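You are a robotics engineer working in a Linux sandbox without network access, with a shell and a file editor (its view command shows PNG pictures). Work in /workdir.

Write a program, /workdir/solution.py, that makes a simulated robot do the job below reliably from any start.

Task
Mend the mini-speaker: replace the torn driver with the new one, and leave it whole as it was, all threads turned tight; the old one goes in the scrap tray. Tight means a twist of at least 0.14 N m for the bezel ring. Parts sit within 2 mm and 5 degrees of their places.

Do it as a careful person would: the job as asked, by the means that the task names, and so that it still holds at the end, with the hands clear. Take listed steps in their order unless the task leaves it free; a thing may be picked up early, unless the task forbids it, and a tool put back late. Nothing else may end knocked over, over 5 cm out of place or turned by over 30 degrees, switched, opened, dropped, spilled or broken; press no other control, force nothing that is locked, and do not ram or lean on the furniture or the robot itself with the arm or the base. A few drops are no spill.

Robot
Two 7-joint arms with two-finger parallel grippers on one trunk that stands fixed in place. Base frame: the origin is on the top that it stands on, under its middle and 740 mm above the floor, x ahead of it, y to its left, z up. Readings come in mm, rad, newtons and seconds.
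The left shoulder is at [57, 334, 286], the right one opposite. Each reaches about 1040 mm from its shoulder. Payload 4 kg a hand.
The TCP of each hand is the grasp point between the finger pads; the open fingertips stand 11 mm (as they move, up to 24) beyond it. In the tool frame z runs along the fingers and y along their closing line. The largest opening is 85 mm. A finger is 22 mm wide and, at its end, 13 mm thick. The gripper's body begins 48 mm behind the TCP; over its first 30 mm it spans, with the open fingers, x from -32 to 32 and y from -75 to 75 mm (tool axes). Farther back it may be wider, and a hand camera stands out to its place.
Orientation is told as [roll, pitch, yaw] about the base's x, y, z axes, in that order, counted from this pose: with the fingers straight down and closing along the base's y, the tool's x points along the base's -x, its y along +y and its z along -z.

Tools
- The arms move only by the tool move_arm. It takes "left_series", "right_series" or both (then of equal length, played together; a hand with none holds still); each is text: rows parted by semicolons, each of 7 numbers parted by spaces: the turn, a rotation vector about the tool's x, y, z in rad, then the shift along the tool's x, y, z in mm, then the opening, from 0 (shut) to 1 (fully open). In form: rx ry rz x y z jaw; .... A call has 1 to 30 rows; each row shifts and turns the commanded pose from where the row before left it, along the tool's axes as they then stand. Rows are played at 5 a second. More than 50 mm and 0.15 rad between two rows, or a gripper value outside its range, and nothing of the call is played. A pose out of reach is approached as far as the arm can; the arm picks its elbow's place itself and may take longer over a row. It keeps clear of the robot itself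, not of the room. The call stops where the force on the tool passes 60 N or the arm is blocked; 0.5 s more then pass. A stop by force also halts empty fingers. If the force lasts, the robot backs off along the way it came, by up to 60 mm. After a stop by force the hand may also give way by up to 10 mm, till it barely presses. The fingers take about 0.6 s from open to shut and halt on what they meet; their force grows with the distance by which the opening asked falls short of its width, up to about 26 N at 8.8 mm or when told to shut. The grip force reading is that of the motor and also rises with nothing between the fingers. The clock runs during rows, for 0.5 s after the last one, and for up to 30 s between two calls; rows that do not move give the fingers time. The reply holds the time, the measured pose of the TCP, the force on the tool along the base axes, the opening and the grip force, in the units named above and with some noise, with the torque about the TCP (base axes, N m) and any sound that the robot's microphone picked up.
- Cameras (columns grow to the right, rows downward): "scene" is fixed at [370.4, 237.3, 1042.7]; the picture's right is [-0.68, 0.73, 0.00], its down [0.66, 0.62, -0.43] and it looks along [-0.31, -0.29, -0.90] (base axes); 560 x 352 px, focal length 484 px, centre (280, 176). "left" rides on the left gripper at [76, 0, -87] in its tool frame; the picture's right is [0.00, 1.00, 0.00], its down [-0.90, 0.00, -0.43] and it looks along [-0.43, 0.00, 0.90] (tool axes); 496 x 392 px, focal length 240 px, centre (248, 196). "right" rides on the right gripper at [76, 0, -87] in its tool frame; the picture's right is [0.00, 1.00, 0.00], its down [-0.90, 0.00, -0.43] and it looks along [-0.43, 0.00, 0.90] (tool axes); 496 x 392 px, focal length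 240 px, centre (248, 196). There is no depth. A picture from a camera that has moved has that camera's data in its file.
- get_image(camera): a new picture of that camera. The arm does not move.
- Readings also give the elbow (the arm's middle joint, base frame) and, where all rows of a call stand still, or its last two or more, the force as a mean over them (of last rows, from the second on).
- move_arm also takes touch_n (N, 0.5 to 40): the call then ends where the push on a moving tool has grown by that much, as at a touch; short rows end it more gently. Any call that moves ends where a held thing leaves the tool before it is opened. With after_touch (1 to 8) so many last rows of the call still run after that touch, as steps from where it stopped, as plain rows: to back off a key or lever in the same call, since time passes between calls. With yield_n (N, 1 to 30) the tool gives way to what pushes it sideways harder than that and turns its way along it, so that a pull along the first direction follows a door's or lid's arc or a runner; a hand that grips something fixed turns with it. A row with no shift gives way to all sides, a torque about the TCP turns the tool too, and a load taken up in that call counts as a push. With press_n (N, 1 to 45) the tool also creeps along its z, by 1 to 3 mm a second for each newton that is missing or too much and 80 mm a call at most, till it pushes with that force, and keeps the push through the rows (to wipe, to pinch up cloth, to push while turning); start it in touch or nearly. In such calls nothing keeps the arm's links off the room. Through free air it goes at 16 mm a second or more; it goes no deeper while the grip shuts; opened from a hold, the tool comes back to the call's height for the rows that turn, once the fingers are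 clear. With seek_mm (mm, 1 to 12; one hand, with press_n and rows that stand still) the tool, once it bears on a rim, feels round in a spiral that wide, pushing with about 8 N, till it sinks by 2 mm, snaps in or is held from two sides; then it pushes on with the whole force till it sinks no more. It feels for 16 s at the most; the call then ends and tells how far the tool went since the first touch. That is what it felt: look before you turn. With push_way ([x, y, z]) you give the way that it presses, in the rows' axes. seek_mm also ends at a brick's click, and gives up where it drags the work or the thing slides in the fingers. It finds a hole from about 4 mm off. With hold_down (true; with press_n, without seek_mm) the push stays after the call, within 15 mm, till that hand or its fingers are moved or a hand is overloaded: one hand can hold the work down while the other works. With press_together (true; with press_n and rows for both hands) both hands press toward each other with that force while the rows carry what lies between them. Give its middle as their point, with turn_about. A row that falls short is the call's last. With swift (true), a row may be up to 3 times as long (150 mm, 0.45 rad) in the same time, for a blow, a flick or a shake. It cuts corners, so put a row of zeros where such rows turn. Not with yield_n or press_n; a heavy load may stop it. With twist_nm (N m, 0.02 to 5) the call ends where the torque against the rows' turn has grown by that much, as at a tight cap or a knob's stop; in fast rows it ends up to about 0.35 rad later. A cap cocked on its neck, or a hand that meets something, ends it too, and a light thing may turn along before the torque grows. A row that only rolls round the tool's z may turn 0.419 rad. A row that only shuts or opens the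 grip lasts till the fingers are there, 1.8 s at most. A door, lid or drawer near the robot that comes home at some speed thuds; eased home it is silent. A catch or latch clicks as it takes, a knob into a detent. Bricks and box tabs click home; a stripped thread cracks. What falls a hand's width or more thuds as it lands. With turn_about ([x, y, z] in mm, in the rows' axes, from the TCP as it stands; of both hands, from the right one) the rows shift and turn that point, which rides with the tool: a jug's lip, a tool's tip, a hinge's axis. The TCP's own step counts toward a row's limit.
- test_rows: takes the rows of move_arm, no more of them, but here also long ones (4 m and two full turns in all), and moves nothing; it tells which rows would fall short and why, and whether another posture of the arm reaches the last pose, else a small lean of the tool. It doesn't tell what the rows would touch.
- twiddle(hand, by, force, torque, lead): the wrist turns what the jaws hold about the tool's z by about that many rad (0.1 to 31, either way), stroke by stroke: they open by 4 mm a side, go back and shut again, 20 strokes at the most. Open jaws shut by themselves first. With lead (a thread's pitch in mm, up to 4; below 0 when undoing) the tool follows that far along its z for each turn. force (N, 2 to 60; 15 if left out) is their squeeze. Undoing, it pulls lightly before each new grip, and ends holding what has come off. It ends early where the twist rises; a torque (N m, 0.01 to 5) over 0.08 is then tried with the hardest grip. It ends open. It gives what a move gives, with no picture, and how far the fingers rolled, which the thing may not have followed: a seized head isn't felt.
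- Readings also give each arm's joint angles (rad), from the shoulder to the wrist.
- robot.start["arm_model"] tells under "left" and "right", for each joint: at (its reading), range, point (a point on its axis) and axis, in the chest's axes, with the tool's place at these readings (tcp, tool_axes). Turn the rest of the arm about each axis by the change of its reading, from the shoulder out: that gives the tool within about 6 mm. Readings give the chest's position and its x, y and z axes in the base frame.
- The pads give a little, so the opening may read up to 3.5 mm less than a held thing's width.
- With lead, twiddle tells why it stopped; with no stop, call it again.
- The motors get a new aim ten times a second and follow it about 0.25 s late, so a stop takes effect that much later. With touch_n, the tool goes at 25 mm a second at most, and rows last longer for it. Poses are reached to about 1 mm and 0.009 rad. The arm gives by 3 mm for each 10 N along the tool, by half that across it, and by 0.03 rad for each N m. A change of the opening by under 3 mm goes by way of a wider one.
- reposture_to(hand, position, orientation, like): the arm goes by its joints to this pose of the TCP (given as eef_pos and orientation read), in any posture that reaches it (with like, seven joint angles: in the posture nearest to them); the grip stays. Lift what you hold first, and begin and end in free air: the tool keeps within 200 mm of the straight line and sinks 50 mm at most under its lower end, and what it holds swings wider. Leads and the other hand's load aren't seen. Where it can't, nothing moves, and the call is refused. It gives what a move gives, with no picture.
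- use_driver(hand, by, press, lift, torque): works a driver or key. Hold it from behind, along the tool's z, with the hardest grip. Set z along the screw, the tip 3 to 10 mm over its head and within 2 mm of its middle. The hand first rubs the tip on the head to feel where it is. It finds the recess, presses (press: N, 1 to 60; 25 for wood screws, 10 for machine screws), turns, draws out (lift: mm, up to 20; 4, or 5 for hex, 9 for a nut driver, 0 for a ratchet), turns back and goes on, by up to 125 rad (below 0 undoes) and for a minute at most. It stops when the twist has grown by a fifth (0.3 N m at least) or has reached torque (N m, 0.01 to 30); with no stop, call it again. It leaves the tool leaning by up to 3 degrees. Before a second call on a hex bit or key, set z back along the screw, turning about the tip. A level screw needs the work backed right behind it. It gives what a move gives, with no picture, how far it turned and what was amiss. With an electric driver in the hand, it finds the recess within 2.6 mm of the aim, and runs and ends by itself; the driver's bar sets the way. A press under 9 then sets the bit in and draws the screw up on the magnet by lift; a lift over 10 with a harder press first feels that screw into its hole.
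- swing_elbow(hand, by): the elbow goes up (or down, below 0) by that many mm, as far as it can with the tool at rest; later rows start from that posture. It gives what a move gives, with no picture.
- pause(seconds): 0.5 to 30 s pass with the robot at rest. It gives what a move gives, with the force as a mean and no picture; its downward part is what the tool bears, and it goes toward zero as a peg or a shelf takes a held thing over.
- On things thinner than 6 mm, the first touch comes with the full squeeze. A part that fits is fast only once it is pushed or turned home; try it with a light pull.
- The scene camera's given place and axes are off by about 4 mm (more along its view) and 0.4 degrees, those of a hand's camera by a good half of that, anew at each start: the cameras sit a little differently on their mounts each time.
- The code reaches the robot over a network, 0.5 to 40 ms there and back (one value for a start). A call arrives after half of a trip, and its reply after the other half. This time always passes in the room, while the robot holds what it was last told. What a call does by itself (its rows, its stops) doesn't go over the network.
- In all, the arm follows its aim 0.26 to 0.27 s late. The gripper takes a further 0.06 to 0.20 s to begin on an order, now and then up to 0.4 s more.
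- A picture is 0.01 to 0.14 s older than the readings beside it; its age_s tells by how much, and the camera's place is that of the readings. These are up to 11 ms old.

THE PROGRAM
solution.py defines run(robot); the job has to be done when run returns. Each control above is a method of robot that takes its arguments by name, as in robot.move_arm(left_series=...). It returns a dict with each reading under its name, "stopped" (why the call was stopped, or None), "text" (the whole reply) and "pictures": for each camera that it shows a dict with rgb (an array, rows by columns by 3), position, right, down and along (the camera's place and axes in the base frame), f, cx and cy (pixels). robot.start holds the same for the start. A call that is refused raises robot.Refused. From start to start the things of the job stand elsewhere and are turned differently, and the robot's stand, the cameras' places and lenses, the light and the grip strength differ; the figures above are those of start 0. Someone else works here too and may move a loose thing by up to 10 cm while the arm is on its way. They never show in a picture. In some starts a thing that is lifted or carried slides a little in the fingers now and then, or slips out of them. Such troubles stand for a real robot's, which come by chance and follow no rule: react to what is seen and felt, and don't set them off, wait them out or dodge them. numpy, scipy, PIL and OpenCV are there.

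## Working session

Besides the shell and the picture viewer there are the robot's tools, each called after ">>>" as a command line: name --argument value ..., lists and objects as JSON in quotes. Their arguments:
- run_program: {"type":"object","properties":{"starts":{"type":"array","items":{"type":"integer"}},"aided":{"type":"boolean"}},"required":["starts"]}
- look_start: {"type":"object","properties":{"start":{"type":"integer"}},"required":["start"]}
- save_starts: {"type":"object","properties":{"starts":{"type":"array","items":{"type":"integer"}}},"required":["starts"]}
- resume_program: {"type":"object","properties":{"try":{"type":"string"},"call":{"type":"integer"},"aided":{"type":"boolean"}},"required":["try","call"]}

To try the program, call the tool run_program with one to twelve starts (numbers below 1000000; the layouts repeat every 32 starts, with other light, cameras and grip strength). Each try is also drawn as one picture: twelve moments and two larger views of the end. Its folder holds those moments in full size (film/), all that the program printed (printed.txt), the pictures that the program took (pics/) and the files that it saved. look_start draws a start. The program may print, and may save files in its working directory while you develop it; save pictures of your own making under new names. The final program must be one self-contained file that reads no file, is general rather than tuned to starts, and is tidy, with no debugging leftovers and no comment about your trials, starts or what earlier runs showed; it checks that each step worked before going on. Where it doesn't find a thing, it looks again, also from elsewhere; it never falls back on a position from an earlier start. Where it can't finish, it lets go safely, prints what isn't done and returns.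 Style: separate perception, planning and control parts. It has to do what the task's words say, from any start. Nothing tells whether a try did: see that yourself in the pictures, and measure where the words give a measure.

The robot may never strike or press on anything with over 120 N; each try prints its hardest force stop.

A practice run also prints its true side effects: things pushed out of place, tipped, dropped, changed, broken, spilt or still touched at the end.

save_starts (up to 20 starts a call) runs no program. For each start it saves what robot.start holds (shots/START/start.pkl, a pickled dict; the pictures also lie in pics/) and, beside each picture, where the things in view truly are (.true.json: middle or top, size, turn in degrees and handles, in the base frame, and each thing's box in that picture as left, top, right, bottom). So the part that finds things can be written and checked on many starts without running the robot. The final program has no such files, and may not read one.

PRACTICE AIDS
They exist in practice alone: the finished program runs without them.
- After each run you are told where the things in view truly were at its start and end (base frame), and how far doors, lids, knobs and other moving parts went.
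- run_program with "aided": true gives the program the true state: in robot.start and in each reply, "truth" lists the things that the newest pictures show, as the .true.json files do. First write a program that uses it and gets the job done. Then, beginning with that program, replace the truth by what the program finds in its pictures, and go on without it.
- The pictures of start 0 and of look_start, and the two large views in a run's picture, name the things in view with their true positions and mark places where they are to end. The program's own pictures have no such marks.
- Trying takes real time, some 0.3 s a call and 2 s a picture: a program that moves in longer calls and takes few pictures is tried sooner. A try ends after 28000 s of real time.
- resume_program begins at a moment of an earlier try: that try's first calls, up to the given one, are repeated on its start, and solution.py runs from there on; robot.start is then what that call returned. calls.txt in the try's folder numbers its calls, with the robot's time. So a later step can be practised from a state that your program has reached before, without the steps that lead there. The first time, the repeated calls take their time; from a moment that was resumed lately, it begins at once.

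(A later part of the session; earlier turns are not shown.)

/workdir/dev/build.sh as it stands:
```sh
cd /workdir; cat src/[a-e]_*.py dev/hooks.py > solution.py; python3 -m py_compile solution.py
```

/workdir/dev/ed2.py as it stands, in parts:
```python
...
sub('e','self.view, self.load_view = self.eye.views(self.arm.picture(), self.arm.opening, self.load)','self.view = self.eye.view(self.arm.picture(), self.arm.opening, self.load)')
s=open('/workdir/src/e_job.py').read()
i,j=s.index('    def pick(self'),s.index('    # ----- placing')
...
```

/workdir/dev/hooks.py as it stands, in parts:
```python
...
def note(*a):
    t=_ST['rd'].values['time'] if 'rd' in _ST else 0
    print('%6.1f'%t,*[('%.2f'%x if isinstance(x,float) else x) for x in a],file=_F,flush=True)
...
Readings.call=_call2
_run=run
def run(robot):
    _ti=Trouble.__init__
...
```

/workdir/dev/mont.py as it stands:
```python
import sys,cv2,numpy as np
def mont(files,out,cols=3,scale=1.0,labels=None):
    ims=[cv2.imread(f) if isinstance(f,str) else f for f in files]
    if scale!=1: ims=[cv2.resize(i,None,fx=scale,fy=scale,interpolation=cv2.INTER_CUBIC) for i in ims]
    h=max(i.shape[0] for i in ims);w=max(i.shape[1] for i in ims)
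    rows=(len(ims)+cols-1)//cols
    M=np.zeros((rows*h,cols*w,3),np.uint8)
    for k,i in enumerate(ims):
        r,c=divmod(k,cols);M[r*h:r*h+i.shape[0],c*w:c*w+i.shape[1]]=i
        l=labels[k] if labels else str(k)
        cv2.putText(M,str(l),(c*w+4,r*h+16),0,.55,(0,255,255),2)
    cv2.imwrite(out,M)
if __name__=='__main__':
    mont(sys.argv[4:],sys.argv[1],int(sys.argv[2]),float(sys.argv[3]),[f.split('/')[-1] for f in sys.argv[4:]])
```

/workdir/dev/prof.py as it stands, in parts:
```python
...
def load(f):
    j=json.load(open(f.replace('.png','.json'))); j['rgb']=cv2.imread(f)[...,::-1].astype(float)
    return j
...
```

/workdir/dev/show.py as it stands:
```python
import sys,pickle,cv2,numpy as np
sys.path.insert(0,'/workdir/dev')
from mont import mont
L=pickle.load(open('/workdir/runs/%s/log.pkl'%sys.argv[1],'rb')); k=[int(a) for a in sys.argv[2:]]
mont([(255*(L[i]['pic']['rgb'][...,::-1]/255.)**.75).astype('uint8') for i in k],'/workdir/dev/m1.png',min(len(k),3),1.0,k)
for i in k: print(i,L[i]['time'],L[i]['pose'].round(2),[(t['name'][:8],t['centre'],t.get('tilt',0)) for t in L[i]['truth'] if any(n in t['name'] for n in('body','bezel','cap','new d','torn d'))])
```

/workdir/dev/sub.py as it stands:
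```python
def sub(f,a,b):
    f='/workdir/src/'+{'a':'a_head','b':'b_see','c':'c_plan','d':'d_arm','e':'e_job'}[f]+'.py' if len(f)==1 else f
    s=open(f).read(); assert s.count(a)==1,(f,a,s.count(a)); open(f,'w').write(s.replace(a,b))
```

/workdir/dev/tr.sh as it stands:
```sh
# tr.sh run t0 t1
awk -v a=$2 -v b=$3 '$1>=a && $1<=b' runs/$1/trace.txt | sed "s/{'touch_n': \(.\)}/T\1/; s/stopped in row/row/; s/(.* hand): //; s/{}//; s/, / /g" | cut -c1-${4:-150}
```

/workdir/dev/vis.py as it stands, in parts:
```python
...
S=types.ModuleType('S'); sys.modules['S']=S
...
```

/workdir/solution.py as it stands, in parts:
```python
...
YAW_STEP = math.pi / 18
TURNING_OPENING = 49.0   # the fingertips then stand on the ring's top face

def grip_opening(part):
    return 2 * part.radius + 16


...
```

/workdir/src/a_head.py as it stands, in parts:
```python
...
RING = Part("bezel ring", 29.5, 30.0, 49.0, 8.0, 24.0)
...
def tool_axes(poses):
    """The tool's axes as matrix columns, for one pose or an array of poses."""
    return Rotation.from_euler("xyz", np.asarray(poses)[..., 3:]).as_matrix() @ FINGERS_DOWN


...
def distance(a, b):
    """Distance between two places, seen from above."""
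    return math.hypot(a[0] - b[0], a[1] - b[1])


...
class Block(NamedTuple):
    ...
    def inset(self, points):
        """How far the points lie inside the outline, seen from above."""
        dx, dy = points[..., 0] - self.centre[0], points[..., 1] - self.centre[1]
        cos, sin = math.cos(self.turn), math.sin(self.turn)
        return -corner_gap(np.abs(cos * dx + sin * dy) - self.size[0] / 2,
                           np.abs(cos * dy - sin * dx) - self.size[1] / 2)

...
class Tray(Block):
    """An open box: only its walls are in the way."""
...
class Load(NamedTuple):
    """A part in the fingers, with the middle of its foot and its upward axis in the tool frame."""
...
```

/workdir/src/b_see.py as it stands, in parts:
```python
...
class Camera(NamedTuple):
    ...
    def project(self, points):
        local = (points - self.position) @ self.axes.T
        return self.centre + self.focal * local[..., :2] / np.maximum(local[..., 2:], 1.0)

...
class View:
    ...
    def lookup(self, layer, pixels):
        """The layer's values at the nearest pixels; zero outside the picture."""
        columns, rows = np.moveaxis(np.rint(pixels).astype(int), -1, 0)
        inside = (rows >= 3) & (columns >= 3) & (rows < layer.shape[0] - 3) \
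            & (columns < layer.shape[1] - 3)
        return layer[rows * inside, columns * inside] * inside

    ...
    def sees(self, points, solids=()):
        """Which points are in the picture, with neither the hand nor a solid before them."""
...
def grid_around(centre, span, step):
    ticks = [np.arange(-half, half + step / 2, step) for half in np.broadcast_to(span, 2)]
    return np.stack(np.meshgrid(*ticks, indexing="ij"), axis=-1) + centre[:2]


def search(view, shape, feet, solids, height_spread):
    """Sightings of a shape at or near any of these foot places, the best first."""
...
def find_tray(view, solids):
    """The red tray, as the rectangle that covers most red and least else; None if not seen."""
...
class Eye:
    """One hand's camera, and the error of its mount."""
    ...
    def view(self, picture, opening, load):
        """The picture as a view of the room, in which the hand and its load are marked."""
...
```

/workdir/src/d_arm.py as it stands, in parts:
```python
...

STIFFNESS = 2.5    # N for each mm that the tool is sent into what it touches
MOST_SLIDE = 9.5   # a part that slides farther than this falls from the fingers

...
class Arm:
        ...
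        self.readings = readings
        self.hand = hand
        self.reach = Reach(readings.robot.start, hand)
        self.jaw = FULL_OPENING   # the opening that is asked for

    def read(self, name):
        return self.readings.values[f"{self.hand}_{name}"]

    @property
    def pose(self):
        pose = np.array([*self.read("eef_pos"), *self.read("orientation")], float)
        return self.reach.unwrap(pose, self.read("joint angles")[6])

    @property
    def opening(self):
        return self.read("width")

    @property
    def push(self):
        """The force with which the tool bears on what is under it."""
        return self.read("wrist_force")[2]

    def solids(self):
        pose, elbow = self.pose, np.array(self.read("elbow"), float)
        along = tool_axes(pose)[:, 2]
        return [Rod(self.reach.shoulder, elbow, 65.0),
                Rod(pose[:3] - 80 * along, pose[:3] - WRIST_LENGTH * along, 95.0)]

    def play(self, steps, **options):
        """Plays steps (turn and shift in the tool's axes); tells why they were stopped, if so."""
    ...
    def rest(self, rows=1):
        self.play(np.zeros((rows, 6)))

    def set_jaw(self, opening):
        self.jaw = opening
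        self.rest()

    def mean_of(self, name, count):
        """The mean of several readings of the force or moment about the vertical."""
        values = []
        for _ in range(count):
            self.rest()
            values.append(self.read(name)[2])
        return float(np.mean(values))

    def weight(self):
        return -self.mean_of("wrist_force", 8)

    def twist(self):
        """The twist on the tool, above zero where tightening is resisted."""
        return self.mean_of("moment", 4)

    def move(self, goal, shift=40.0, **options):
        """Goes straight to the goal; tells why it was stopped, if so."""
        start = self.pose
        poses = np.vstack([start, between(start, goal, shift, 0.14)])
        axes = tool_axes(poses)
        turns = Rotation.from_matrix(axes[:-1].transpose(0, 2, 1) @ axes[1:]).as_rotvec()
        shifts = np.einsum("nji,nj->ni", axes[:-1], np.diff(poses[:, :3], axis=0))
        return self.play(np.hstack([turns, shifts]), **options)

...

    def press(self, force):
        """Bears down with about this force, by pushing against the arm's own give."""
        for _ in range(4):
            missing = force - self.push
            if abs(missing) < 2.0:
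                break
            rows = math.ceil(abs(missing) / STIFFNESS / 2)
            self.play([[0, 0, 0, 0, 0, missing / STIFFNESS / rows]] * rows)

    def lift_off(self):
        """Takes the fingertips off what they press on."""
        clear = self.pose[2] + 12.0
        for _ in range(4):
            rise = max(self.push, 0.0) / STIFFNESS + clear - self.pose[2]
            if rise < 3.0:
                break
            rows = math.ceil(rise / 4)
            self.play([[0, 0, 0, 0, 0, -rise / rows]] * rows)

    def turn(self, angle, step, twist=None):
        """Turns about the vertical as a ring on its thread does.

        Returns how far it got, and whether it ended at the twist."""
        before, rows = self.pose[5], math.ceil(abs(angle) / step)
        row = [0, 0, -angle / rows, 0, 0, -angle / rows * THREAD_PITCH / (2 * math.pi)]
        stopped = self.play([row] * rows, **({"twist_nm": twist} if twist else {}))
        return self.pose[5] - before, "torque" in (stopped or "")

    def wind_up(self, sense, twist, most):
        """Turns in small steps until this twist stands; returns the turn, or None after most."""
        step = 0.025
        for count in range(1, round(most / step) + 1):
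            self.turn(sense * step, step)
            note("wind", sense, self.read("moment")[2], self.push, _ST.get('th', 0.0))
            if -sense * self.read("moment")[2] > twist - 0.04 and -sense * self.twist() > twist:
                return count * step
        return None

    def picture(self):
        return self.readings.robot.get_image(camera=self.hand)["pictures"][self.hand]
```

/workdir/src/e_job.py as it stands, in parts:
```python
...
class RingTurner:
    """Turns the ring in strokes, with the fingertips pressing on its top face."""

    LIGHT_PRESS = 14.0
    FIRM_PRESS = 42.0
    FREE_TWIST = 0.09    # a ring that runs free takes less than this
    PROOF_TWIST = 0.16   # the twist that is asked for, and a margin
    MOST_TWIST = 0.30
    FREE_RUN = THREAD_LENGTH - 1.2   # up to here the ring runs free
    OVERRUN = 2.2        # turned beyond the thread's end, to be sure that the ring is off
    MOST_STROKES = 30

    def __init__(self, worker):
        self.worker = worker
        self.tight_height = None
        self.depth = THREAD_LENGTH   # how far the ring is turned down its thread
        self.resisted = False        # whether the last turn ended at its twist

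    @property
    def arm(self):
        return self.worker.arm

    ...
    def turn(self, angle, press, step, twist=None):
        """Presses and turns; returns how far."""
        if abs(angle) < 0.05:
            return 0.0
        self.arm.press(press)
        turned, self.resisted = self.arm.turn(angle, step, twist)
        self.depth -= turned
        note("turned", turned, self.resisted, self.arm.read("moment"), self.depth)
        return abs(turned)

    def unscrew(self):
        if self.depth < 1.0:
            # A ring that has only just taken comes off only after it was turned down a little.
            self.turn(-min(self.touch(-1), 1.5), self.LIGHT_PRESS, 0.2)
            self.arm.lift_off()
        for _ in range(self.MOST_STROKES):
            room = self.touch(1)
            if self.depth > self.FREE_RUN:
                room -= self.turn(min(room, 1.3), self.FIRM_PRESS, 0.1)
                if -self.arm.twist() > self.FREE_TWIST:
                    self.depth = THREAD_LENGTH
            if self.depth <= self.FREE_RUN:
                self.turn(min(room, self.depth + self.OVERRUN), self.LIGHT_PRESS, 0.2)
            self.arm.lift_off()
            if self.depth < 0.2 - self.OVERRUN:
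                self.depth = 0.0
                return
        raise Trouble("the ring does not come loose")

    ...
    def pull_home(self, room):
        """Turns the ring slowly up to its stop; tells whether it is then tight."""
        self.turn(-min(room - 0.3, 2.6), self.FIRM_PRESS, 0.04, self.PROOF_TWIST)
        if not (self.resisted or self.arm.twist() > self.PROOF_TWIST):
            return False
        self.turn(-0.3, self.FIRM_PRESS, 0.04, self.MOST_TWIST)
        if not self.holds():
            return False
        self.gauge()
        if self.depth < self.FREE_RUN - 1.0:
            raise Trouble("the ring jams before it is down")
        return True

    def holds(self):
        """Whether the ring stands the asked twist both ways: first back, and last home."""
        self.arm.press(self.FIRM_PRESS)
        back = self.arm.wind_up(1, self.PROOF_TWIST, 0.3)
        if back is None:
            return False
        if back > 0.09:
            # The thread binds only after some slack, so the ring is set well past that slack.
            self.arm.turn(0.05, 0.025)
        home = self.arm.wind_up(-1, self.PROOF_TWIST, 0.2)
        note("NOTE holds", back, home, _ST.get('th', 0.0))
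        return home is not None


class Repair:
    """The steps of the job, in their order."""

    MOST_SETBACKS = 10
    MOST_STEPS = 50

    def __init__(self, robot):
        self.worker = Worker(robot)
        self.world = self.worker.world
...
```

```bash
cd /workdir; sh dev/tr.sh 038_start18 528 556 150 | cut -c1-100 | head -30; echo; awk '$3=="59.0"' /dev/null; grep -n "TROUBLE" runs/038_start4/notes.txt | head -2 | cut -c1-150; python3 - <<'EOF'
import re
for s in (4,):
    L=[l for l in open(f'runs/038_start{s}/trace.txt')]
    for i,l in enumerate(L):
        w=float(re.search(r' w (\S+)',l)[1]); f=eval(re.search(r'F (\[.*?\])',l)[1])
        if i and 57<w<60 and 48<w0<54 and f0[2]>10:
            print(''.join(x[:110]+'\n' for x in L[i-6:i+3])); break
        w0,f0=w,f
EOF
```

```text
528.0 l [81.6 -98.0 96.5] [-0.002 -0.002 2.969] F [-0.2 3.1 13.5] M 0.0 w 50.5 el 644 q [ 1.6  0.6  
529.7 l [81.9 -98.8 95.1] [-0.005 0.0 2.969] F [-1.1 6.4 32.7] M 0.02 w 55.2 el 640 q [ 1.6  0.6  0.
530.7 l [81.6 -99.4 94.5] [-0.013 0.0 2.969] F [-1.3 9.4 40.2] M -0.02 w 56.5 el 642 q [ 1.6  0.6  0
536.1 l [81.4 -98.8 96.6] [-0.012 0.007 2.26] F [-0.5 3.3 7.5] M 0.07 w 50.2 el 643 q [ 1.5  0.6 -0.
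538.6 l [81.2 -99.9 94.2] [-0.019 0.011 2.262] F [-0.2 8.1 32.6] M 0.02 w 57.2 el 640 q [ 1.5  0.6 -
540.1 l [81.6 -100.0 94.3] [-0.012 0.012 2.262] F [-0.1 9.8 41.4] M 0.04 w 56.5 el 643 q [ 1.5  0.6 
544.3 l [81.4 -101.0 96.5] [-0.014 0.011 1.974] F [0.1 2.6 7.3] M 0.06 w 49.2 el 642 q [ 1.4  0.6 -0
546.3 l [81.6 -101.3 94.0] [-0.016 0.014 1.972] F [-1.9 7.8 30.5] M 0.01 w 56.4 el 638 q [ 1.4  0.6 
547.9 l [81.7 -101.8 93.8] [-0.014 0.016 1.972] F [-1.7 9.0 40.5] M 0.01 w 56.9 el 638 q [ 1.4  0.6 
548.7 l [81.5 -102.2 94.1] [-0.015 0.019 1.99] F [-2.7 7.7 39.2] M -0.18 w 56.1 el 640 q [ 1.4  0.6 
549.4 l [81.7 -102.4 94.2] [-0.015 0.018 1.993] F [-2.4 7.7 39.1] M -0.07 w 56.1 el 640 q [ 1.4  0.6
550.2 l [81.7 -102.6 94.2] [-0.015 0.017 1.997] F [-2.0 8.0 38.3] M -0.06 w 56.1 el 640 q [ 1.4  0.6
550.9 l [81.8 -102.7 94.2] [-0.014 0.017 1.997] F [-2.4 7.4 38.5] M -0.03 w 56.1 el 640 q [ 1.4  0.6
551.7 l [81.8 -102.7 94.1] [-0.014 0.017 1.997] F [-2.6 6.2 38.3] M 0.01 w 56.1 el 640 q [ 1.4  0.6 
552.4 l [81.9 -102.9 94.1] [-0.014 0.016 2.016] F [-1.1 7.2 39.5] M -0.18 w 56.1 el 642 q [ 1.4  0.6
553.2 l [81.9 -103.0 94.1] [-0.014 0.016 2.019] F [-1.0 6.5 38.1] M -0.13 w 56.1 el 642 q [ 1.4  0.6
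553.9 l [82.0 -103.1 94.1] [-0.014 0.016 2.021] F [-1.1 6.9 38.9] M -0.08 w 56.1 el 642 q [ 1.4  0.6
554.7 l [82.0 -103.2 94.1] [-0.012 0.017 2.023] F [-0.9 6.2 37.9] M -0.05 w 56.1 el 642 q [ 1.4  0.6
555.4 l [82.3 -103.6 94.2] [-0.012 0.017 2.023] F [-1.0 5.7 38.1] M -0.04 w 56.1 el 642 q [ 1.4  0.6

298:1140.5 TROUBLE the speaker was not found ['screw_tight', 'screw_tight', 'touch', 'hover_over', 'find']
304:1160.7 TROUBLE the speaker was not found ['screw_tight', 'screw_tight', 'touch', 'choose_hand', 'find']
1072.7 l [148.5, -86.9, 93.8] [-0.031, 0.005, -3.0] F [2.2, 5.4, 39.7] M -0.05 w 53.9 el 638 q [ 1.4  0.6  0.1
1073.5 l [148.6, -86.8, 93.7] [-0.03, 0.003, -2.976] F [-0.3, 4.6, 39.7] M -0.09 w 53.9 el 640 q [ 1.4  0.6  0
1074.2 l [148.6, -86.6, 93.7] [-0.028, 0.002, -2.946] F [2.0, 4.0, 39.4] M -0.08 w 54.2 el 641 q [ 1.4  0.6  0
1075.5 l [148.7, -86.8, 93.9] [-0.022, -0.002, -2.925] F [0.8, 5.6, 40.3] M -0.06 w 54.0 el 640 q [ 1.4  0.6  
1076.8 l [148.6, -87.0, 94.1] [-0.024, 0.003, -2.897] F [2.0, 5.0, 39.5] M -0.05 w 53.8 el 641 q [ 1.4  0.6  0
1077.5 l [148.6, -86.8, 94.0] [-0.021, 0.005, -2.874] F [1.5, 5.3, 42.2] M 0.0 w 53.9 el 642 q [ 1.4  0.6  0.1
1079.6 l [145.9, -83.9, 96.5] [-0.005, 0.002, -2.875] F [-0.3, 0.2, 0.2] M -0.01 w 57.9 el 646 q [ 1.5  0.5  0
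1080.7 l [146.6, -84.6, 106.0] [-0.004, 0.002, -2.875] F [0.5, 0.0, -0.4] M 0.03 w 49.5 el 648 q [ 1.5  0.5  0
1081.8 l [145.6, -78.2, 115.8] [-0.002, 0.005, 3.136] F [-0.5, -0.9, 0.6] M 0.0 w 49.5 el 656 q [ 1.4  0.5  0.
```

```bash
cd /workdir/dev; python3 - <<'EOF'
from sub import sub
sub('c',"TURNING_OPENING = 49.0   # the fingertips then stand on the ring's top face","TURNING_OPENING = 43.0   # the fingertips stand on the ring's top face, even as a press spreads them")
s=open('/workdir/src/d_arm.py').read()
i,j=s.index('    def mean_of('),s.index('    def move(self')
s=s[:i]+'''    def weight(self):
        """What the tool bears, as the mean of several readings."""
        forces = []
        for _ in range(8):
            self.rest()
            forces.append(self.push)
        return -float(np.mean(forces))

'''+s[j:]
i,j=s.index('    def wind_up('),s.index('    def picture(self')
s=s[:i]+s[j:]
i,j=s.index('    def press(self'),s.index('    def turn(self')
s=s[:i]+'''    def press(self, force):
        """Bears straight down with about this force, by pushing against the arm's own give."""
        for _ in range(5):
            excess = np.array(self.read("wrist_force")) - [0.0, 0.0, force]
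            if np.abs(excess).max() < 2.0:
                break
            shift = (excess / STIFFNESS) @ tool_axes(self.pose)
            rows = math.ceil(np.linalg.norm(shift) / 2)
            self.play([[0, 0, 0, *shift / rows]] * rows)

    def lift_off(self):
        """Takes the fingertips off what they press on."""
        clear = self.pose[2] + 12.0
        for _ in range(4):
            rise = max(self.push, 0.0) / STIFFNESS[2] + clear - self.pose[2]
            if rise < 3.0:
                break
            rows = math.ceil(rise / 4)
            self.play([[0, 0, 0, 0, 0, -rise / rows]] * rows)

'''+s[j:]
open('/workdir/src/d_arm.py','w').write(s)
sub('d','STIFFNESS = 2.5    # N for each mm that the tool is sent into what it touches\n','STIFFNESS = np.array([7.0, 7.0, 2.5])   # N for each mm that the tool is sent into what it touches\n')
sub('d','''    def solids(self):''','''    @property
    def twist(self):
        return abs(self.read("moment")[2])

    def solids(self):''')
sub('e','FIRM_PRESS = 42.0','FIRM_PRESS = 38.0')
sub('e','FREE_TWIST = 0.09    #','FREE_TWIST = 0.10    #')
sub('e','PROOF_TWIST = 0.16   #','PROOF_TWIST = 0.17   #')
sub('e','if -self.arm.twist() > self.FREE_TWIST:','if self.arm.twist > self.FREE_TWIST:')
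sub('e','self.arm.twist() > self.PROOF_TWIST','self.arm.twist > self.PROOF_TWIST')
s=open('/workdir/src/e_job.py').read()
i,j=s.index('    def holds(self'),s.index('class Repair')
s=s[:i]+'''    def holds(self):
        """Whether the ring stands the asked twist both ways: first back, and last home."""
        back = self.turn(0.35, self.FIRM_PRESS, 0.02, self.PROOF_TWIST)
        if not self.resisted:
            return False
        if back > self.PLAY:
            # The thread binds only after some slack, so the ring is set well past that slack.
            self.turn(0.08, self.FIRM_PRESS, 0.02)
            self.arm.rest(15)
        home = self.turn(-0.2, self.FIRM_PRESS, 0.02, self.PROOF_TWIST)
        note("NOTE holds", back, home, self.resisted, _ST.get('th', 0.0))
        return self.resisted and home < self.PLAY


'''+s[j:]
s=s.replace('self.arm.lift_off()','self.let_off()')
s=s.replace('''    def unscrew(self):
        if self.depth < 1.0:''','''    def let_off(self):
        """Takes the fingertips off the ring; if they slid down beside it, they open first."""
        self.arm.press(4.0)
        if self.arm.opening > 2 * RING.radius - 6:
            self.arm.set_jaw(grip_opening(RING))
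        self.arm.lift_off()

    def unscrew(self):
        if self.depth < 1.0:''')
open('/workdir/src/e_job.py','w').write(s)
sub('e','    MOST_STROKES = 30\n','    PLAY = 0.06          # the hand gives by less than this turn under the proof twist\n    MOST_STROKES = 30\n')
sub('e','note("turned", turned, self.resisted, self.arm.read("moment"), self.depth)','note("turned", turned, self.resisted, self.arm.read("moment")[2], self.depth, _ST.get("th", 0.0), self.arm.read("wrist_force"), self.arm.opening)')
sub('hooks.py'.join(['/workdir/dev/','']),"_run=run\n","RingTurner.MOST_STROKES=12\n_run=run\n")
EOF
cd ..; sh dev/build.sh
```

```text
(no output)
```

>>> run_program --starts '[14,18]' --aided true

```text
start 14: the program ran to its end; ended at 626 s after 547 calls; force stops 0; side effects: none; picture: runs/039_start14/film.png
truly, at the start (base frame, mm): mini-speaker body middle [52.0, 196.0, 27.0], turned -96.0 degrees; new driver middle [83.0, 99.0, 14.0], turned 75.0 degrees; mesh cap middle [52.0, 196.0, 68.0], turned -96.0 degrees; bezel ring middle [52.0, 196.0, 61.0], turned -96.0 degrees; torn driver middle [52.0, 196.0, 53.0], turned -96.0 degrees; can scrap top [210.0, 35.0, 4.0], turned 56.0 degrees; cross screwdriver middle [250.0, 569.0, 101.0], turned -90.0 degrees; leaflet middle [446.0, 68.0, 133.0], turned -92.0 degrees; electric cross screwdriver middle [249.0, 653.0, 159.0], turned -90.0 degrees; glue bottle middle [550.0, 520.0, 88.0], turned -90.0 degrees; way bar (green end pushed in: it drives in; red: o middle [244.0, 653.0, 108.0], slid to 5.0 (shut -5.0, open 5.0); scrap tray middle [210.0, 35.0, 14.0], turned 56.0 degrees; lid middle [550.0, -280.0, 153.0], turned -70.0 degrees; leaflet middle [428.0, 950.0, 133.0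], turned -90.0 degrees; penetrating oil can middle [550.0, -280.0, 81.0], turned -70.0 degrees; clamp ring middle [85.0, 680.0, 4.0], turned -90.0 degrees
truly, at the end (base frame, mm): mini-speaker body middle [55.0, 172.0, 27.0], turned -100.0 degrees; new driver middle [56.0, 172.0, 53.0], turned 130.0 degrees; mesh cap middle [56.0, 172.0, 68.0], turned -96.0 degrees; bezel ring middle [55.0, 172.0, 61.0], turned -26.0 degrees; scrap tray middle [210.0, 35.0, 14.0], turned 56.0 degrees; leaflet middle [446.0, 68.0, 133.0], turned -92.0 degrees; cross screwdriver middle [250.0, 569.0, 101.0], turned -90.0 degrees; glue bottle middle [550.0, 520.0, 88.0], turned -90.0 degrees
truly, parts that move: way bar (green end pushed in: it drives in; red: o slides from -5 (shut) to 5 (open) mm: 5 at the start, 5 to 5 on the way, 5 at the end

start 18: the program ran to its end; ended at 340 s after 319 calls; force stops 0; side effects: can torn is still touched; picture: runs/039_start18/film.png
truly, at the start (base frame, mm): mini-speaker body middle [91.0, -70.0, 27.0], turned -94.0 degrees; new driver middle [42.0, -217.0, 14.0], turned -85.0 degrees; mesh cap middle [91.0, -70.0, 68.0], turned -94.0 degrees; bezel ring middle [91.0, -70.0, 61.0], turned -94.0 degrees; torn driver middle [91.0, -70.0, 53.0], turned -94.0 degrees; can scrap top [120.0, 160.0, 4.0], turned -90.0 degrees; lid middle [550.0, -430.0, 153.0], turned -70.0 degrees; leaflet middle [400.0, 6.0, 133.0], turned -90.0 degrees; penetrating oil can middle [550.0, -430.0, 81.0], turned -70.0 degrees
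truly, at the end (base frame, mm): mini-speaker body middle [108.0, -72.0, 27.0], turned -82.0 degrees; new driver middle [42.0, -217.0, 14.0], turned -85.0 degrees; mesh cap middle [179.0, -150.0, 5.0], turned -82.0 degrees; bezel ring middle [211.0, -30.0, 15.0], turned 82.0 degrees; torn driver middle [248.0, 89.0, 74.0], turned 141.0 degrees; can scrap top [120.0, 160.0, 4.0], turned -90.0 degrees; leaflet middle [400.0, 6.0, 133.0], turned -90.0 degrees; scrap tray middle [120.0, 160.0, 14.0], turned -90.0 degrees; lid middle [550.0, -430.0, 153.0], turned -70.0 degrees; cross screwdriver middle [250.0, 419.0, 101.0], turned -90.0 degrees; penetrating oil can middle [550.0, -430.0, 81.0], turned -70.0 degrees; glue bottle middle [550.0, 370.0, 88.0], turned -90.0 degrees; electric cross screwdriver middle [249.0, 502.0, 159.0], turned -90.0 degrees
Stopped: the left arm cannot reach where it should. Not done: scrap the torn driver; fit the new driver; fit the mesh cap; fit the bezel ring; screw the bezel ring tight.
```

```bash
cd /workdir; grep -v " look " runs/039_start14/notes.txt | grep -v " ring \[\|done" | cut -c1-130; grep -v " look " runs/039_start18/notes.txt | sed -n '/picked torn/,$p' | cut -c1-330 | head -8
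```

```text
  33.1 hand right mount [-0.05  0.61 -2.41 -0.    0.    0.  ] shift to [ 51.06 165.53   0.  ]
  45.2 picked speaker 58.50
  74.0 gauge 12.60 12.60 0.00
  83.8 turned 1.30 False 0.00 11.30 1.29 [-1.9, -5.7, 40.0] 45.30
  92.6 turned 3.07 False -0.05 8.23 4.36 [1.3, 0.0, 17.6] 43.60
 123.6 gauge 8.23 7.99 4.35
 126.6 turned 2.26 False -0.02 5.97 6.61 [-1.7, -1.9, 15.3] 44.10
 141.7 gauge 5.97 5.90 6.61
 145.2 turned 2.26 False 0.01 3.70 8.83 [-0.7, -2.8, 13.7] 42.80
 162.3 gauge 3.70 3.38 8.83
 165.4 turned 2.26 False 0.05 1.44 11.08 [2.5, -4.0, 17.5] 43.80
 184.7 gauge 1.44 1.71 11.07
 187.6 turned 2.27 False -0.05 -0.83 13.30 [-0.2, -3.1, 15.6] 43.50
 205.2 gauge -0.83 -0.39 13.30
 207.2 turned 1.37 False -0.08 -2.20 14.63 [0.1, -1.9, 15.1] 43.50
 226.9 weight 0.28
 230.8 picked bezel ring 58.70
 238.5 set down bezel ring 0.10 True
 258.3 picked mesh cap 47.30
 267.4 set down mesh cap -0.10 True
 288.0 picked torn driver 46.80
 301.7 set down torn driver -0.20 True
 321.6 picked new driver 47.00
 343.8 seat new driver [-0.57 -0.39  0.2 ] -0.20 47.00
 348.8 seated new driver [-0.36  0.56  0.33] 0.98 0.00
 365.4 picked mesh cap 47.90
 378.9 seat mesh cap [ 0.58  0.56 -2.8 ] -0.40 47.30
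 383.6 seated mesh cap [ 1.26  0.29 -1.77] 0.91 0.48
 396.1 picked bezel ring 58.80
 431.2 gauge 0.00 0.45 15.08
 434.2 turned -2.27 False 0.00 2.27 12.93 [-1.9, 4.6, 10.3] 41.50
 452.3 gauge 2.27 0.87 12.92
 454.8 turned -1.93 False 0.01 4.19 11.01 [1.0, 1.1, 11.9] 42.70
 472.0 gauge 4.19 3.38 11.01
 474.8 turned -1.92 False 0.05 6.11 9.09 [1.1, -0.1, 10.4] 42.70
 490.7 gauge 6.11 4.22 9.09
 493.2 turned -1.92 False 0.03 8.03 7.17 [-1.2, 0.9, 10.1] 43.00
 508.4 gauge 8.03 6.74 7.19
 511.1 turned -1.92 False 0.00 9.95 5.27 [-0.2, 1.5, 9.5] 42.30
 527.9 gauge 9.95 9.25 5.27
 530.1 turned -1.45 False -0.01 11.40 3.82 [-0.7, 0.5, 11.0] 42.70
 551.7 gauge 11.40 10.51 3.80
 566.1 turned -1.61 False -0.01 13.01 2.20 [-1.1, -2.2, 34.3] 44.40
 587.7 gauge 13.01 12.18 2.20
 598.2 turned -0.91 True 0.00 13.92 1.29 [0.7, -2.2, 3.8] 42.40
 604.6 turned -0.02 True 0.02 13.94 1.29 [0.7, -1.1, 4.5] 42.60
 611.1 turned 0.01 True 0.05 13.93 1.29 [-0.2, -1.2, 4.7] 42.30
 617.2 turned -0.01 True 0.07 13.93 1.29 [-0.1, -1.4, 5.8] 43.00
 617.2 NOTE holds 0.01 0.01 True 1.29
 621.3 gauge 13.93 13.86 1.29
 625.6 NOTE end th 1.29
 249.2 picked torn driver 46.70
 266.6 TROUBLE the left arm cannot reach where it should ['bring', 'lay_in_tray', 'go', '_travel', 'travel']
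 266.6 SHORT [148.1  143.7  163.5    0.17   0.14   0.05] [123.67 151.33 131.18   0.23   0.07   0.  ] [3.053, -0.604, 1.587, 2.297, 0.527, 1.093, 1.279] left hand would fall short: row 1 (row 1: joint 1 at its end (1 is at the shoulder); short by 40.0 mm and 0.105 rad; another posture of the arm reaches the last pose)
 271.7 TROUBLE the left arm cannot reach where it should ['bring', 'lay_in_tray', 'go', '_travel', 'travel']
 271.7 SHORT [145.7  143.1  167.     0.17   0.13   0.05] [122.36 151.32 128.9    0.23   0.07   0.  ] [3.06, -0.564, 1.595, 2.293, 0.501, 1.087, 1.3] left hand would fall short: row 1 (row 1: joint 1 at its end (1 is at the shoulder); short by 44.0 mm and 0.087 rad; another posture of the arm reaches the last pose)
 276.7 TROUBLE the left arm cannot reach where it should ['bring', 'lay_in_tray', 'go', '_travel', 'travel']
 276.7 SHORT [143.   144.2  167.4    0.17   0.11   0.04] [122.36 151.32 121.97   0.23   0.07   0.  ] [3.067, -0.464, 1.662, 2.304, 0.429, 1.035, 1.403] left hand would fall short: row 1 (row 1: joint 1 at its end (1 is at the shoulder); short by 49.0 mm and 0.07 rad; another posture of the arm reaches the last pose)
 281.6 TROUBLE the left arm cannot reach where it should ['bring', 'lay_in_tray', 'go', '_travel', 'travel']
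```

```bash
cd /workdir; sh dev/tr.sh 039_start18 245 272 150 | cut -c1-140 | sed 's/F \[[^]]*\]//' ; echo; t=$(grep "picked torn" runs/038_start18/notes.txt | awk '{print int($1)}'); sh dev/tr.sh 038_start18 $t $((t+22)) 150 | cut -c1-140 | sed 's/F \[[^]]*\]//'; python3 - <<'EOF'
import pickle
s=pickle.load(open('/workdir/shots/18/start.pkl','rb'))
for h in('left','right'): print(s['arm_model'][h])
EOF
```

```text
245.4 l [109.6 -72.3 77.4] [-0.003 -0.002 2.443]  M -0.02 w 46.7 el 641 q [ 1.7  0.6  0.3  2.  -0.3  0.6 -0.5]   
246.4 l [108.6 -72.7 81.6] [-0.003 -0.002 2.443]  M -0.02 w 46.7 el 640 q [ 1.7  0.6  0.3  2.  -0.3  0.7 -0.5]   
247.3 l [108.3 -72.0 87.1] [0.006 -0.005 2.443]  M 0.0 w 46.7 el 646 q [ 1.7  0.5  0.3  2.  -0.3  0.7 -0.5]   
248.3 l [108.7 -73.4 92.7] [0.0 -0.002 2.445]  M 0.01 w 46.7 el 647 q [ 1.7  0.5  0.3  2.  -0.2  0.7 -0.5]   
249.2 l [109.2 -71.6 96.9] [-0.001 -0.002 2.445]  M 0.02 w 46.7 el 646 q [ 1.7  0.5  0.3  2.  -0.2  0.7 -0.5]   
251.1 l [109.4 -70.7 128.6] [0.0 0.002 2.443]  M 0.01 w 46.7 el 660 q [ 1.7  0.5  0.3  1.9 -0.2  0.8 -0.5]   
253.3 l [121.5 144.4 126.1] [-0.127 -0.098 2.793]  M 0.01 w 46.7 el 699 q [ 1.7  0.2  0.5  2.4 -0.1  0.7 -0.7]   
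254.1 l [122.7 139.4 120.9] [-0.127 -0.098 2.791]  M 0.01 w 46.7 el 697 q [ 1.7  0.2  0.5  2.4 -0.1  0.7 -0.7]   
254.8 l [122.6 139.4 121.0] [-0.127 -0.098 2.793]  M 0.02 w 46.7 el 697 q [ 1.7  0.2  0.5  2.4 -0.1  0.7 -0.7]   
256.1 l [122.5 137.4 130.2] [-0.127 -0.098 2.791]  M 0.01 w 46.7 el 700 q [ 1.7  0.2  0.5  2.4 -0.1  0.7 -0.7]   
260.4 l [252.0 108.2 314.8] [0.005 0.504 0.307]  M -0.01 w 46.7 el 583 q [ 2.7 -0.8  1.4  1.8  0.3  1.5  1.5]   
261.2 l [252.2 108.1 315.2] [0.004 0.502 0.309]  M 0.0 w 46.7 el 584 q [ 2.7 -0.8  1.4  1.8  0.3  1.5  1.5]   
265.0 l [147.6 144.7 165.0] [0.183 0.152 0.051]  M -0.01 w 46.7 el 640 q [ 3.1 -0.6  1.6  2.3  0.5  1.1  1.3]   
265.7 l [148.2 143.8 163.7] [0.176 0.148 0.05]  M 0.0 w 46.7 el 633 q [ 3.1 -0.6  1.6  2.3  0.5  1.1  1.3]   
266.6 l [148.1 143.7 163.5] [0.167 0.143 0.049]  M 0.04 w 46.7 el 636 q [ 3.1 -0.6  1.6  2.3  0.5  1.1  1.3]   
267.4 l [148.7 143.2 174.2] [0.167 0.145 0.051]  M 0.02 w 46.7 el 637 q [ 3.  -0.6  1.5  2.3  0.5  1.1  1.3]   
268.1 l [148.6 143.3 173.9] [0.168 0.143 0.05]  M 0.03 w 46.7 el 637 q [ 3.  -0.6  1.5  2.3  0.5  1.1  1.3]   
270.2 l [145.7 144.4 168.7] [0.178 0.133 0.046]  M 0.0 w 46.7 el 643 q [ 3.1 -0.6  1.6  2.3  0.5  1.1  1.3]   
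270.9 l [145.6 144.4 167.4] [0.173 0.129 0.046]  M -0.01 w 46.7 el 643 q [ 3.1 -0.6  1.6  2.3  0.5  1.1  1.3]   
271.7 l [145.7 143.1 167.0] [0.173 0.129 0.046]  M 0.01 w 46.7 el 644 q [ 3.1 -0.6  1.6  2.3  0.5  1.1  1.3]   

240.9 l [80.2 -91.7 96.5] [0.002 0.0 1.745]  M 0.0 w 46.7 el 645 q [ 1.6  0.5  0.1  1.9 -0.1  0.7 -0. ]   
242.5 l [81.7 -91.9 127.9] [-0.005 -0.002 1.745]  M 0.0 w 46.7 el 659 q [ 1.6  0.5  0.1  1.9 -0.1  0.8 -0.1]   
243.8 l [139.7 2.8 127.3] [-0.094 -0.065 2.269]  M -0.02 w 46.7 el 669 q [ 1.6  0.4  0.3  2.  -0.1  0.8 -0.4]   
245.4 l [121.4 146.8 127.4] [-0.187 -0.14 2.792]  M -0.02 w 46.7 el 693 q [ 1.6  0.2  0.4  2.4 -0.1  0.8 -0.7]   
246.1 l [121.3 148.7 122.7] [-0.195 -0.142 2.793]  M -0.02 w 46.7 el 691 q [ 1.6  0.3  0.4  2.4 -0.1  0.8 -0.7]   
246.9 l [121.4 148.8 122.9] [-0.194 -0.142 2.793]  M 0.0 w 46.7 el 692 q [ 1.6  0.3  0.4  2.4 -0.1  0.8 -0.7]   
248.3 l [120.6 149.4 65.7] [-0.194 -0.14 2.794]  M 0.02 w 46.7 el 669 q [ 1.5  0.4  0.4  2.4 -0.2  0.5 -0.6]   
249.2 l [119.4 149.0 63.1] [-0.194 -0.136 2.793]  M 0.02 w 46.7 el 663 q [ 1.5  0.4  0.4  2.4 -0.2  0.5 -0.6] T3  
250.2 l [120.7 147.4 59.1] [-0.194 -0.136 2.793]  M 0.01 w 46.7 el 659 q [ 1.5  0.5  0.3  2.4 -0.3  0.5 -0.6] T3  
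251.1 l [120.1 148.6 54.4] [-0.185 -0.139 2.792]  M -0.03 w 46.7 el 658 q [ 1.5  0.5  0.3  2.4 -0.3  0.5 -0.6] T3  
252.1 l [121.4 149.9 49.9] [-0.183 -0.139 2.791]  M 0.0 w 46.7 el 657 q [ 1.5  0.5  0.3  2.5 -0.3  0.5 -0.6] T3  
253.3 l [121.0 150.2 47.5] [-0.187 -0.138 2.791]  M 0.04 w 46.7 el 654 q [ 1.5  0.5  0.3  2.5 -0.3  0.5 -0.6] T3 row 2 the f
254.2 l [121.0 150.2 47.4] [-0.187 -0.138 2.791]  M -0.03 w 56.0 el 654 q [ 1.5  0.5  0.3  2.5 -0.3  0.5 -0.6]   
255.2 l [121.3 150.0 53.5] [-0.187 -0.138 2.791]  M 0.01 w 56.0 el 659 q [ 1.5  0.5  0.3  2.5 -0.3  0.5 -0.6]   
256.1 l [120.7 147.2 57.9] [-0.185 -0.136 2.789]  M 0.0 w 56.0 el 661 q [ 1.5  0.5  0.3  2.4 -0.3  0.5 -0.6]   
256.9 l [122.8 150.4 97.7] [-0.195 -0.14 2.792]  M 0.01 w 56.0 el 683 q [ 1.6  0.3  0.4  2.4 -0.2  0.7 -0.7]   
257.6 l [122.8 150.3 97.3] [-0.199 -0.139 2.791]  M -0.03 w 56.0 el 681 q [ 1.6  0.3  0.4  2.4 -0.2  0.7 -0.7]   
259.0 l [122.7 150.3 98.3] [-0.199 -0.139 2.791]  M -0.01 w 62.7 el 680 q [ 1.6  0.3  0.4  2.4 -0.2  0.7 -0.7]   
260.1 l [121.6 150.3 112.8] [-0.199 -0.139 2.791]  M -0.02 w 62.7 el 687 q [ 1.6  0.3  0.4  2.4 -0.1  0.7 -0.7]   
{'at': [0.60004, 0.52465, -0.18745, 0.99117, 0.09372, 1.63293, 2.38464], 'range': [[-3.05433, 3.05433], [-2.19911, 2.19911], [-3.05433, 3.05433], [0.03491, 2.53073], [-3.05433, 3.05433], [-2.04204, 2.04204], [-3.05433, 3.05433]], 'point': [[60.0, 330.0, -128.3], [63.0, 334.4, 0.0], [153.6, 280.2, 182.1], [236.2, 216.1, 364.8], [383.0, 68.7, 378.4], [459.8, -4.1, 385.0], [459.7, -4.2, 217.5]], 'axis': [[0.0, 0.0, -1.0], [0.5647, 0.8253, 0.0], [0.4134, -0.2828, 0.8655], [0.6879, 0.7198, -0.0933], [0.7256, -0.6853, 0.0622], [0.6867, 0.727, 0.0001], [0.0002, 0.0, -1.0]], 'slides': [False, False, False, False, False, False, False], 'tcp': [459.7, -4.2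, 75.5], 'tool_axes': [[-1.0, -0.0001, -0.0002], [-0.0001, 1.0, 0.0], [0.0002, 0.0, -1.0]]}
{'at': [-0.13666, 0.05288, 0.41417, 1.81846, -0.02234, 1.27461, -2.58483], 'range': [[-3.05433, 3.05433], [-2.19911, 2.19911], [-3.05433, 3.05433], [0.03491, 2.53073], [-3.05433, 3.05433], [-2.04204, 2.04204], [-3.05433, 3.05433]], 'point': [[60.0, -330.0, -128.3], [59.3, -335.3, 0.0], [69.4, -343.2, 210.1], [83.8, -339.2, 420.1], [256.4, -439.2, 359.1], [342.5, -492.6, 328.2], [342.6, -492.4, 160.7]], 'axis': [[0.0, 0.0, 1.0], [0.1363, 0.9907, 0.0], [-0.0524, 0.0072, -0.9986], [0.5228, 0.8522, -0.0213], [-0.812, 0.5055, 0.2918], [0.5285, 0.849, 0.0001], [0.0, 0.0, 1.0]], 'slides': [False, False, False, False, False, False, False], 'tcp': [342.6, -492.4, 18.7], 'tool_axes': [[-1.0, 0.0001, 0.0], [0.0001, 1.0, 0.0], [0.0, 0.0, -1.0]]}
```

```bash
cd /workdir; grep " look " runs/039_start18/notes.txt | sed -n '22,27p' | cut -c1-120; python3 - <<'EOF'
import sys; sys.path.insert(0,'dev')
from vis import *
import os
rows=[];ims=[]
for f in sorted(glob.glob('runs/02[6-9]*/log.pkl')+glob.glob('runs/03[0-9]*/log.pkl')):
    L=pickle.load(open(f,'rb')); st=pickle.load(open('shots/%d/start.pkl'%(int(f.split('start')[-1].split('/')[0])%32),'rb'))
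    for i,e in enumerate(L):
        if e['load'] and e['load'][0]=='torn driver':
            T={t['name']:t for t in e['truth']}
            if 'scrap tray' not in T: continue
            t=T['scrap tray']; tray=S.Tray(np.array(t['centre'][:2]),S.TRAY_SIZE,np.radians(t['yaw']),28.)
            eye=S.Eye(st,e['hand']); eye.in_tool=S.Camera(*e['in_tool']); eye.error=e['error']
            v=eye.view(e['pic'],e['opening'],S.Load(S.TORN_DRIVER,*e['load'][1:]))
            r=S.find_tray(v,list(S.ROBOT_BODY))
            g=S.grid_around(tray.centre,90.,3.); p=np.dstack([g,np.full(g.shape[:2],28.)]); m=tray.inset(p)>0
            seen=v.sees(p[m]); red=v.lookup(v.classes['red'],v.camera.project(p[m]))&seen
            print(f[5:-8],i,'seen %.2f red %.2f'%(seen.mean(),red.mean()),None if r is None else (r.centre-tray.centre).round(1),t['size'] if i==0 else '')
            break
EOF
python3 dev/show.py 039_start18 22 23 24
```

```text
 268.1 look 21 beze [211.  -30.3   0. ] err [-0.  -0.3] tray [120. 160.] TILT torn driver [145.0, 148.0, 148.0] 13 LOAD 
 273.2 look 22 beze [210.9 -30.4   0. ] err [-0.1 -0.4] tray [120. 160.] TILT torn driver [142.0, 149.0, 151.0] 12 LOAD 
 278.2 look 23 beze [210.8 -30.5   0. ] err [-0.2 -0.5] tray [120. 160.] TILT torn driver [140.0, 149.0, 153.0] 12 LOAD 
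 283.1 look 24 beze [210.9 -30.3   0. ] err [-0.1 -0.3] tray [120. 160.] TILT torn driver [138.0, 150.0, 154.0] 11 LOAD 
 288.1 look 25 beze [211.  -30.4   0. ] err [ 0.  -0.4] tray [120. 160.] TILT torn driver [137.0, 151.0, 154.0] 11 LOAD 
 292.9 look 26 beze [211.  -30.4   0. ] err [-0.  -0.4] tray [120. 160.] TILT torn driver [136.0, 150.0, 157.0] 11 LOAD 
026_start0 19 seen 0.71 red 0.69 [-2.5  0. ] 
026_start1 19 seen 0.63 red 0.61 [2.5 1.2] 
026_start3 17 seen 0.65 red 0.63 [-2.5  0. ] 
026_start4 18 seen 0.64 red 0.61 [-1.8 -0.8] 
026_start8 17 seen 0.67 red 0.65 [-1.2  0. ] 
027_start0 19 seen 0.59 red 0.58 [0.  1.2] 
027_start1 19 seen 0.61 red 0.59 [1.7 0.8] 
027_start2 19 seen 0.67 red 0.64 [0. 0.] 
027_start3 17 seen 0.64 red 0.62 [-2.5 -1.2] 
027_start5 17 seen 0.64 red 0.63 [ 0.  -1.2] 
027_start6 19 seen 0.70 red 0.68 [ 0.  -1.2] 
027_start7 17 seen 0.63 red 0.60 [ 0.2 -1. ] 
027_start9 19 seen 0.68 red 0.65 [2.5 0. ] 
030_start10 17 seen 0.66 red 0.64 [-2.5  0. ] 
030_start11 17 seen 0.62 red 0.53 [2.5 0. ] 
030_start7 17 seen 0.66 red 0.62 [ 1.5 -1. ] 
030_start9 19 seen 0.67 red 0.65 [2.5 0. ] 
032_start10 17 seen 0.66 red 0.64 [-2.5  0. ] 
032_start11 17 seen 0.63 red 0.61 [0. 0.] 
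032_start7 17 seen 0.64 red 0.61 [1.5 0.2] 
032_start9 19 seen 0.67 red 0.65 [-2.5  0. ] 
037_start14 21 seen 0.71 red 0.67 [0. 0.] 
037_start3 17 seen 0.64 red 0.62 [-1.2  0. ] 
037_start4 17 seen 0.66 red 0.63 [-1.8 -0.8] 
037_start8 17 seen 0.64 red 0.63 [-2.5 -1.2] 
038_start18 19 seen 0.75 red 0.57 [2.5 0. ] 
038_start3 17 seen 0.64 red 0.63 [-2.5  0. ] 
038_start4 18 seen 0.65 red 0.62 [-2.2 -0.3] 
039_start14 21 seen 0.57 red 0.55 [0. 0.] 
039_start18 19 seen 0.67 red 0.47 None 
22 273.2 [1.452e+02 1.442e+02 1.771e+02 1.700e-01 1.300e-01 4.000e-02] [('mini-spe', [108.0, -72.0, 27.0], 0), ('new driv', [42.0, -217.0, 14.0], 0), ('mesh cap', [179.0, -150.0, 5.0], 0), ('bezel ri', [211.0, -30.0, 15.0], 0), ('torn dri', [142.0, 149.0, 151.0], 12)]
23 278.2 [1.423e+02 1.447e+02 1.792e+02 1.700e-01 1.100e-01 4.000e-02] [('mini-spe', [108.0, -72.0, 27.0], 0), ('new driv', [42.0, -217.0, 14.0], 0), ('mesh cap', [179.0, -150.0, 5.0], 0), ('bezel ri', [211.0, -30.0, 15.0], 0), ('torn dri', [140.0, 149.0, 153.0], 12)]
24 283.1 [1.400e+02 1.453e+02 1.806e+02 1.700e-01 1.000e-01 3.000e-02] [('mini-spe', [108.0, -72.0, 27.0], 0), ('new driv', [42.0, -217.0, 14.0], 0), ('mesh cap', [179.0, -150.0, 5.0], 0), ('bezel ri', [211.0, -30.0, 15.0], 0), ('torn dri', [138.0, 150.0, 154.0], 11)]
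```

View /workdir/dev/m1.png

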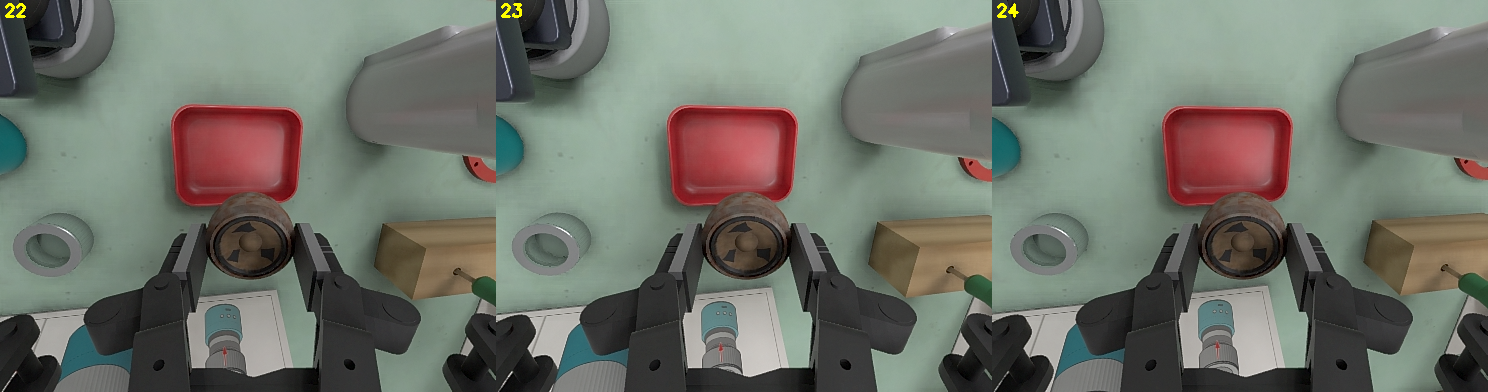

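```bash
cd /workdir/dev; python3 - <<'EOF'
from sub import sub
sub('b','''    red = rgb[..., 0] > 1.75 * np.maximum(rgb[..., 1], rgb[..., 2]) + 0.05
''','''    red, rest = rgb[..., 0], rgb[..., 1:].max(axis=-1)
    yellow = rgb[..., 1] - rgb[..., 2]
''')
sub('b','''(green < 0.1) & ~red,
            "red": red}''','''(green < 0.1) & (red < 1.75 * rest + 0.05),
            "red": (red > 1.25 * rest + 0.04) & (yellow < 0.3 * (red - rest))}''')
EOF
cd ..; cat > dev/e14.py <<'EOF'
from vis import *
rows=[]
for f in sorted(glob.glob('runs/02[7]*/log.pkl')+glob.glob('runs/03[5-9]*/log.pkl')):
    L=pickle.load(open(f,'rb')); st=pickle.load(open('shots/%d/start.pkl'%(int(f.split('start')[-1].split('/')[0])%32),'rb'))
    t=[t for e in L for t in e['truth'] if t['name']=='scrap tray'][0]
    tray=S.Tray(np.array(t['centre'][:2]),S.TRAY_SIZE,np.radians(t['yaw']),28.)
    for i,e in enumerate(L[:40]):
        ld=e['load'] and e['load'][0]=='torn driver'
        if not(ld or i<2 or i%6==0): continue
        eye=S.Eye(st,e['hand']); eye.in_tool=S.Camera(*e['in_tool']); eye.error=e['error']
        v=eye.view(e['pic'],e['opening'],S.Load(S.TORN_DRIVER,*e['load'][1:]) if ld else None)
        r=S.find_tray(v,list(S.ROBOT_BODY))
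        g=S.grid_around(tray.centre,90.,3.); p=np.dstack([g,np.full(g.shape[:2],28.)]); m=tray.inset(p)>0
        seen=v.sees(p[m]); red=v.lookup(v.classes['red'],v.camera.project(p[m]))&seen
        err=None if r is None else S.distance(r.centre,tray.centre); rows.append((seen.mean(),red.sum()/max(seen.sum(),1),-1 if r is None else err))
        if (r is None and seen.mean()>.5) or (r is not None and err>7): print(f[5:-8],i,bool(ld),np.round(rows[-1],2))
R=np.array(rows); k=R[:,0]>.5; print(len(R),k.sum(),np.percentile(R[k,1],[0,5,50]),np.percentile(R[k,2],[50,90,100]))
EOF
time python3 dev/e14.py
```

```text
027_start1 24 False [ 0.61  0.79 -1.  ]
027_start5 24 False [0.87 0.84 7.6 ]
027_start5 30 False [0.88 0.85 7.6 ]
027_start7 24 False [0.84 0.81 7.89]
027_start9 36 False [ 0.5   0.81 -1.  ]
035_start13 6 False [0.43 0.98 7.91]
035_start7 12 False [0.5  0.99 9.7 ]
035_start7 18 False [0.51 0.99 9.7 ]
036_start15 0 False [ 1.    0.9  10.31]
036_start19 0 False [1.   0.91 7.29]
037_start14 6 False [ 0.48  0.98 16.01]
037_start14 18 False [0.76 0.99 8.84]
038_start14 12 False [ 0.82  0.36 -1.  ]
039_start14 18 False [ 0.75  0.98 10.67]
039_start14 36 False [ 0.57  0.82 13.67]
231 133 [0.36 0.82 0.98] [ 2.8   5.39 13.67]
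real	1m17.907s
user	1m14.550s
sys	0m0.901s
```

```bash
cd /workdir; python3 - <<'EOF'
import glob,re,numpy as np
for f in sorted(glob.glob('runs/02[6-9]*/trace.txt')+glob.glob('runs/03*/trace.txt')):
    Q=[];T=[];H=[];Z=[]
    for l in open(f):
        m=re.search(r'^(\S+) (.) \[.*?, .*?, (.*?)\].* q \[(.*?)\]',l)
        if m: Q.append([float(x) for x in m[4].split()]); T.append(float(m[1])); H.append(m[2]); Z.append(float(m[3]))
    Q=np.array(Q); bad=(Q[:,1]<-0.1)|(np.abs(Q[:,[0,2,4]]).max(1)>2.4)|(np.abs(Q[:,2])>1.2)
    if bad.any(): k=np.flatnonzero(bad); print(f[5:-10],bad.sum(),'t',T[k[0]],T[k[-1]],H[k[0]],Z[k[0]],Q[k[0]],Q[k[-1]])
EOF
```

```text
Traceback (most recent call last):
  File "<stdin>", line 7, in <module>
IndexError: too many indices for array: array is 1-dimensional, but 2 were indexed
```

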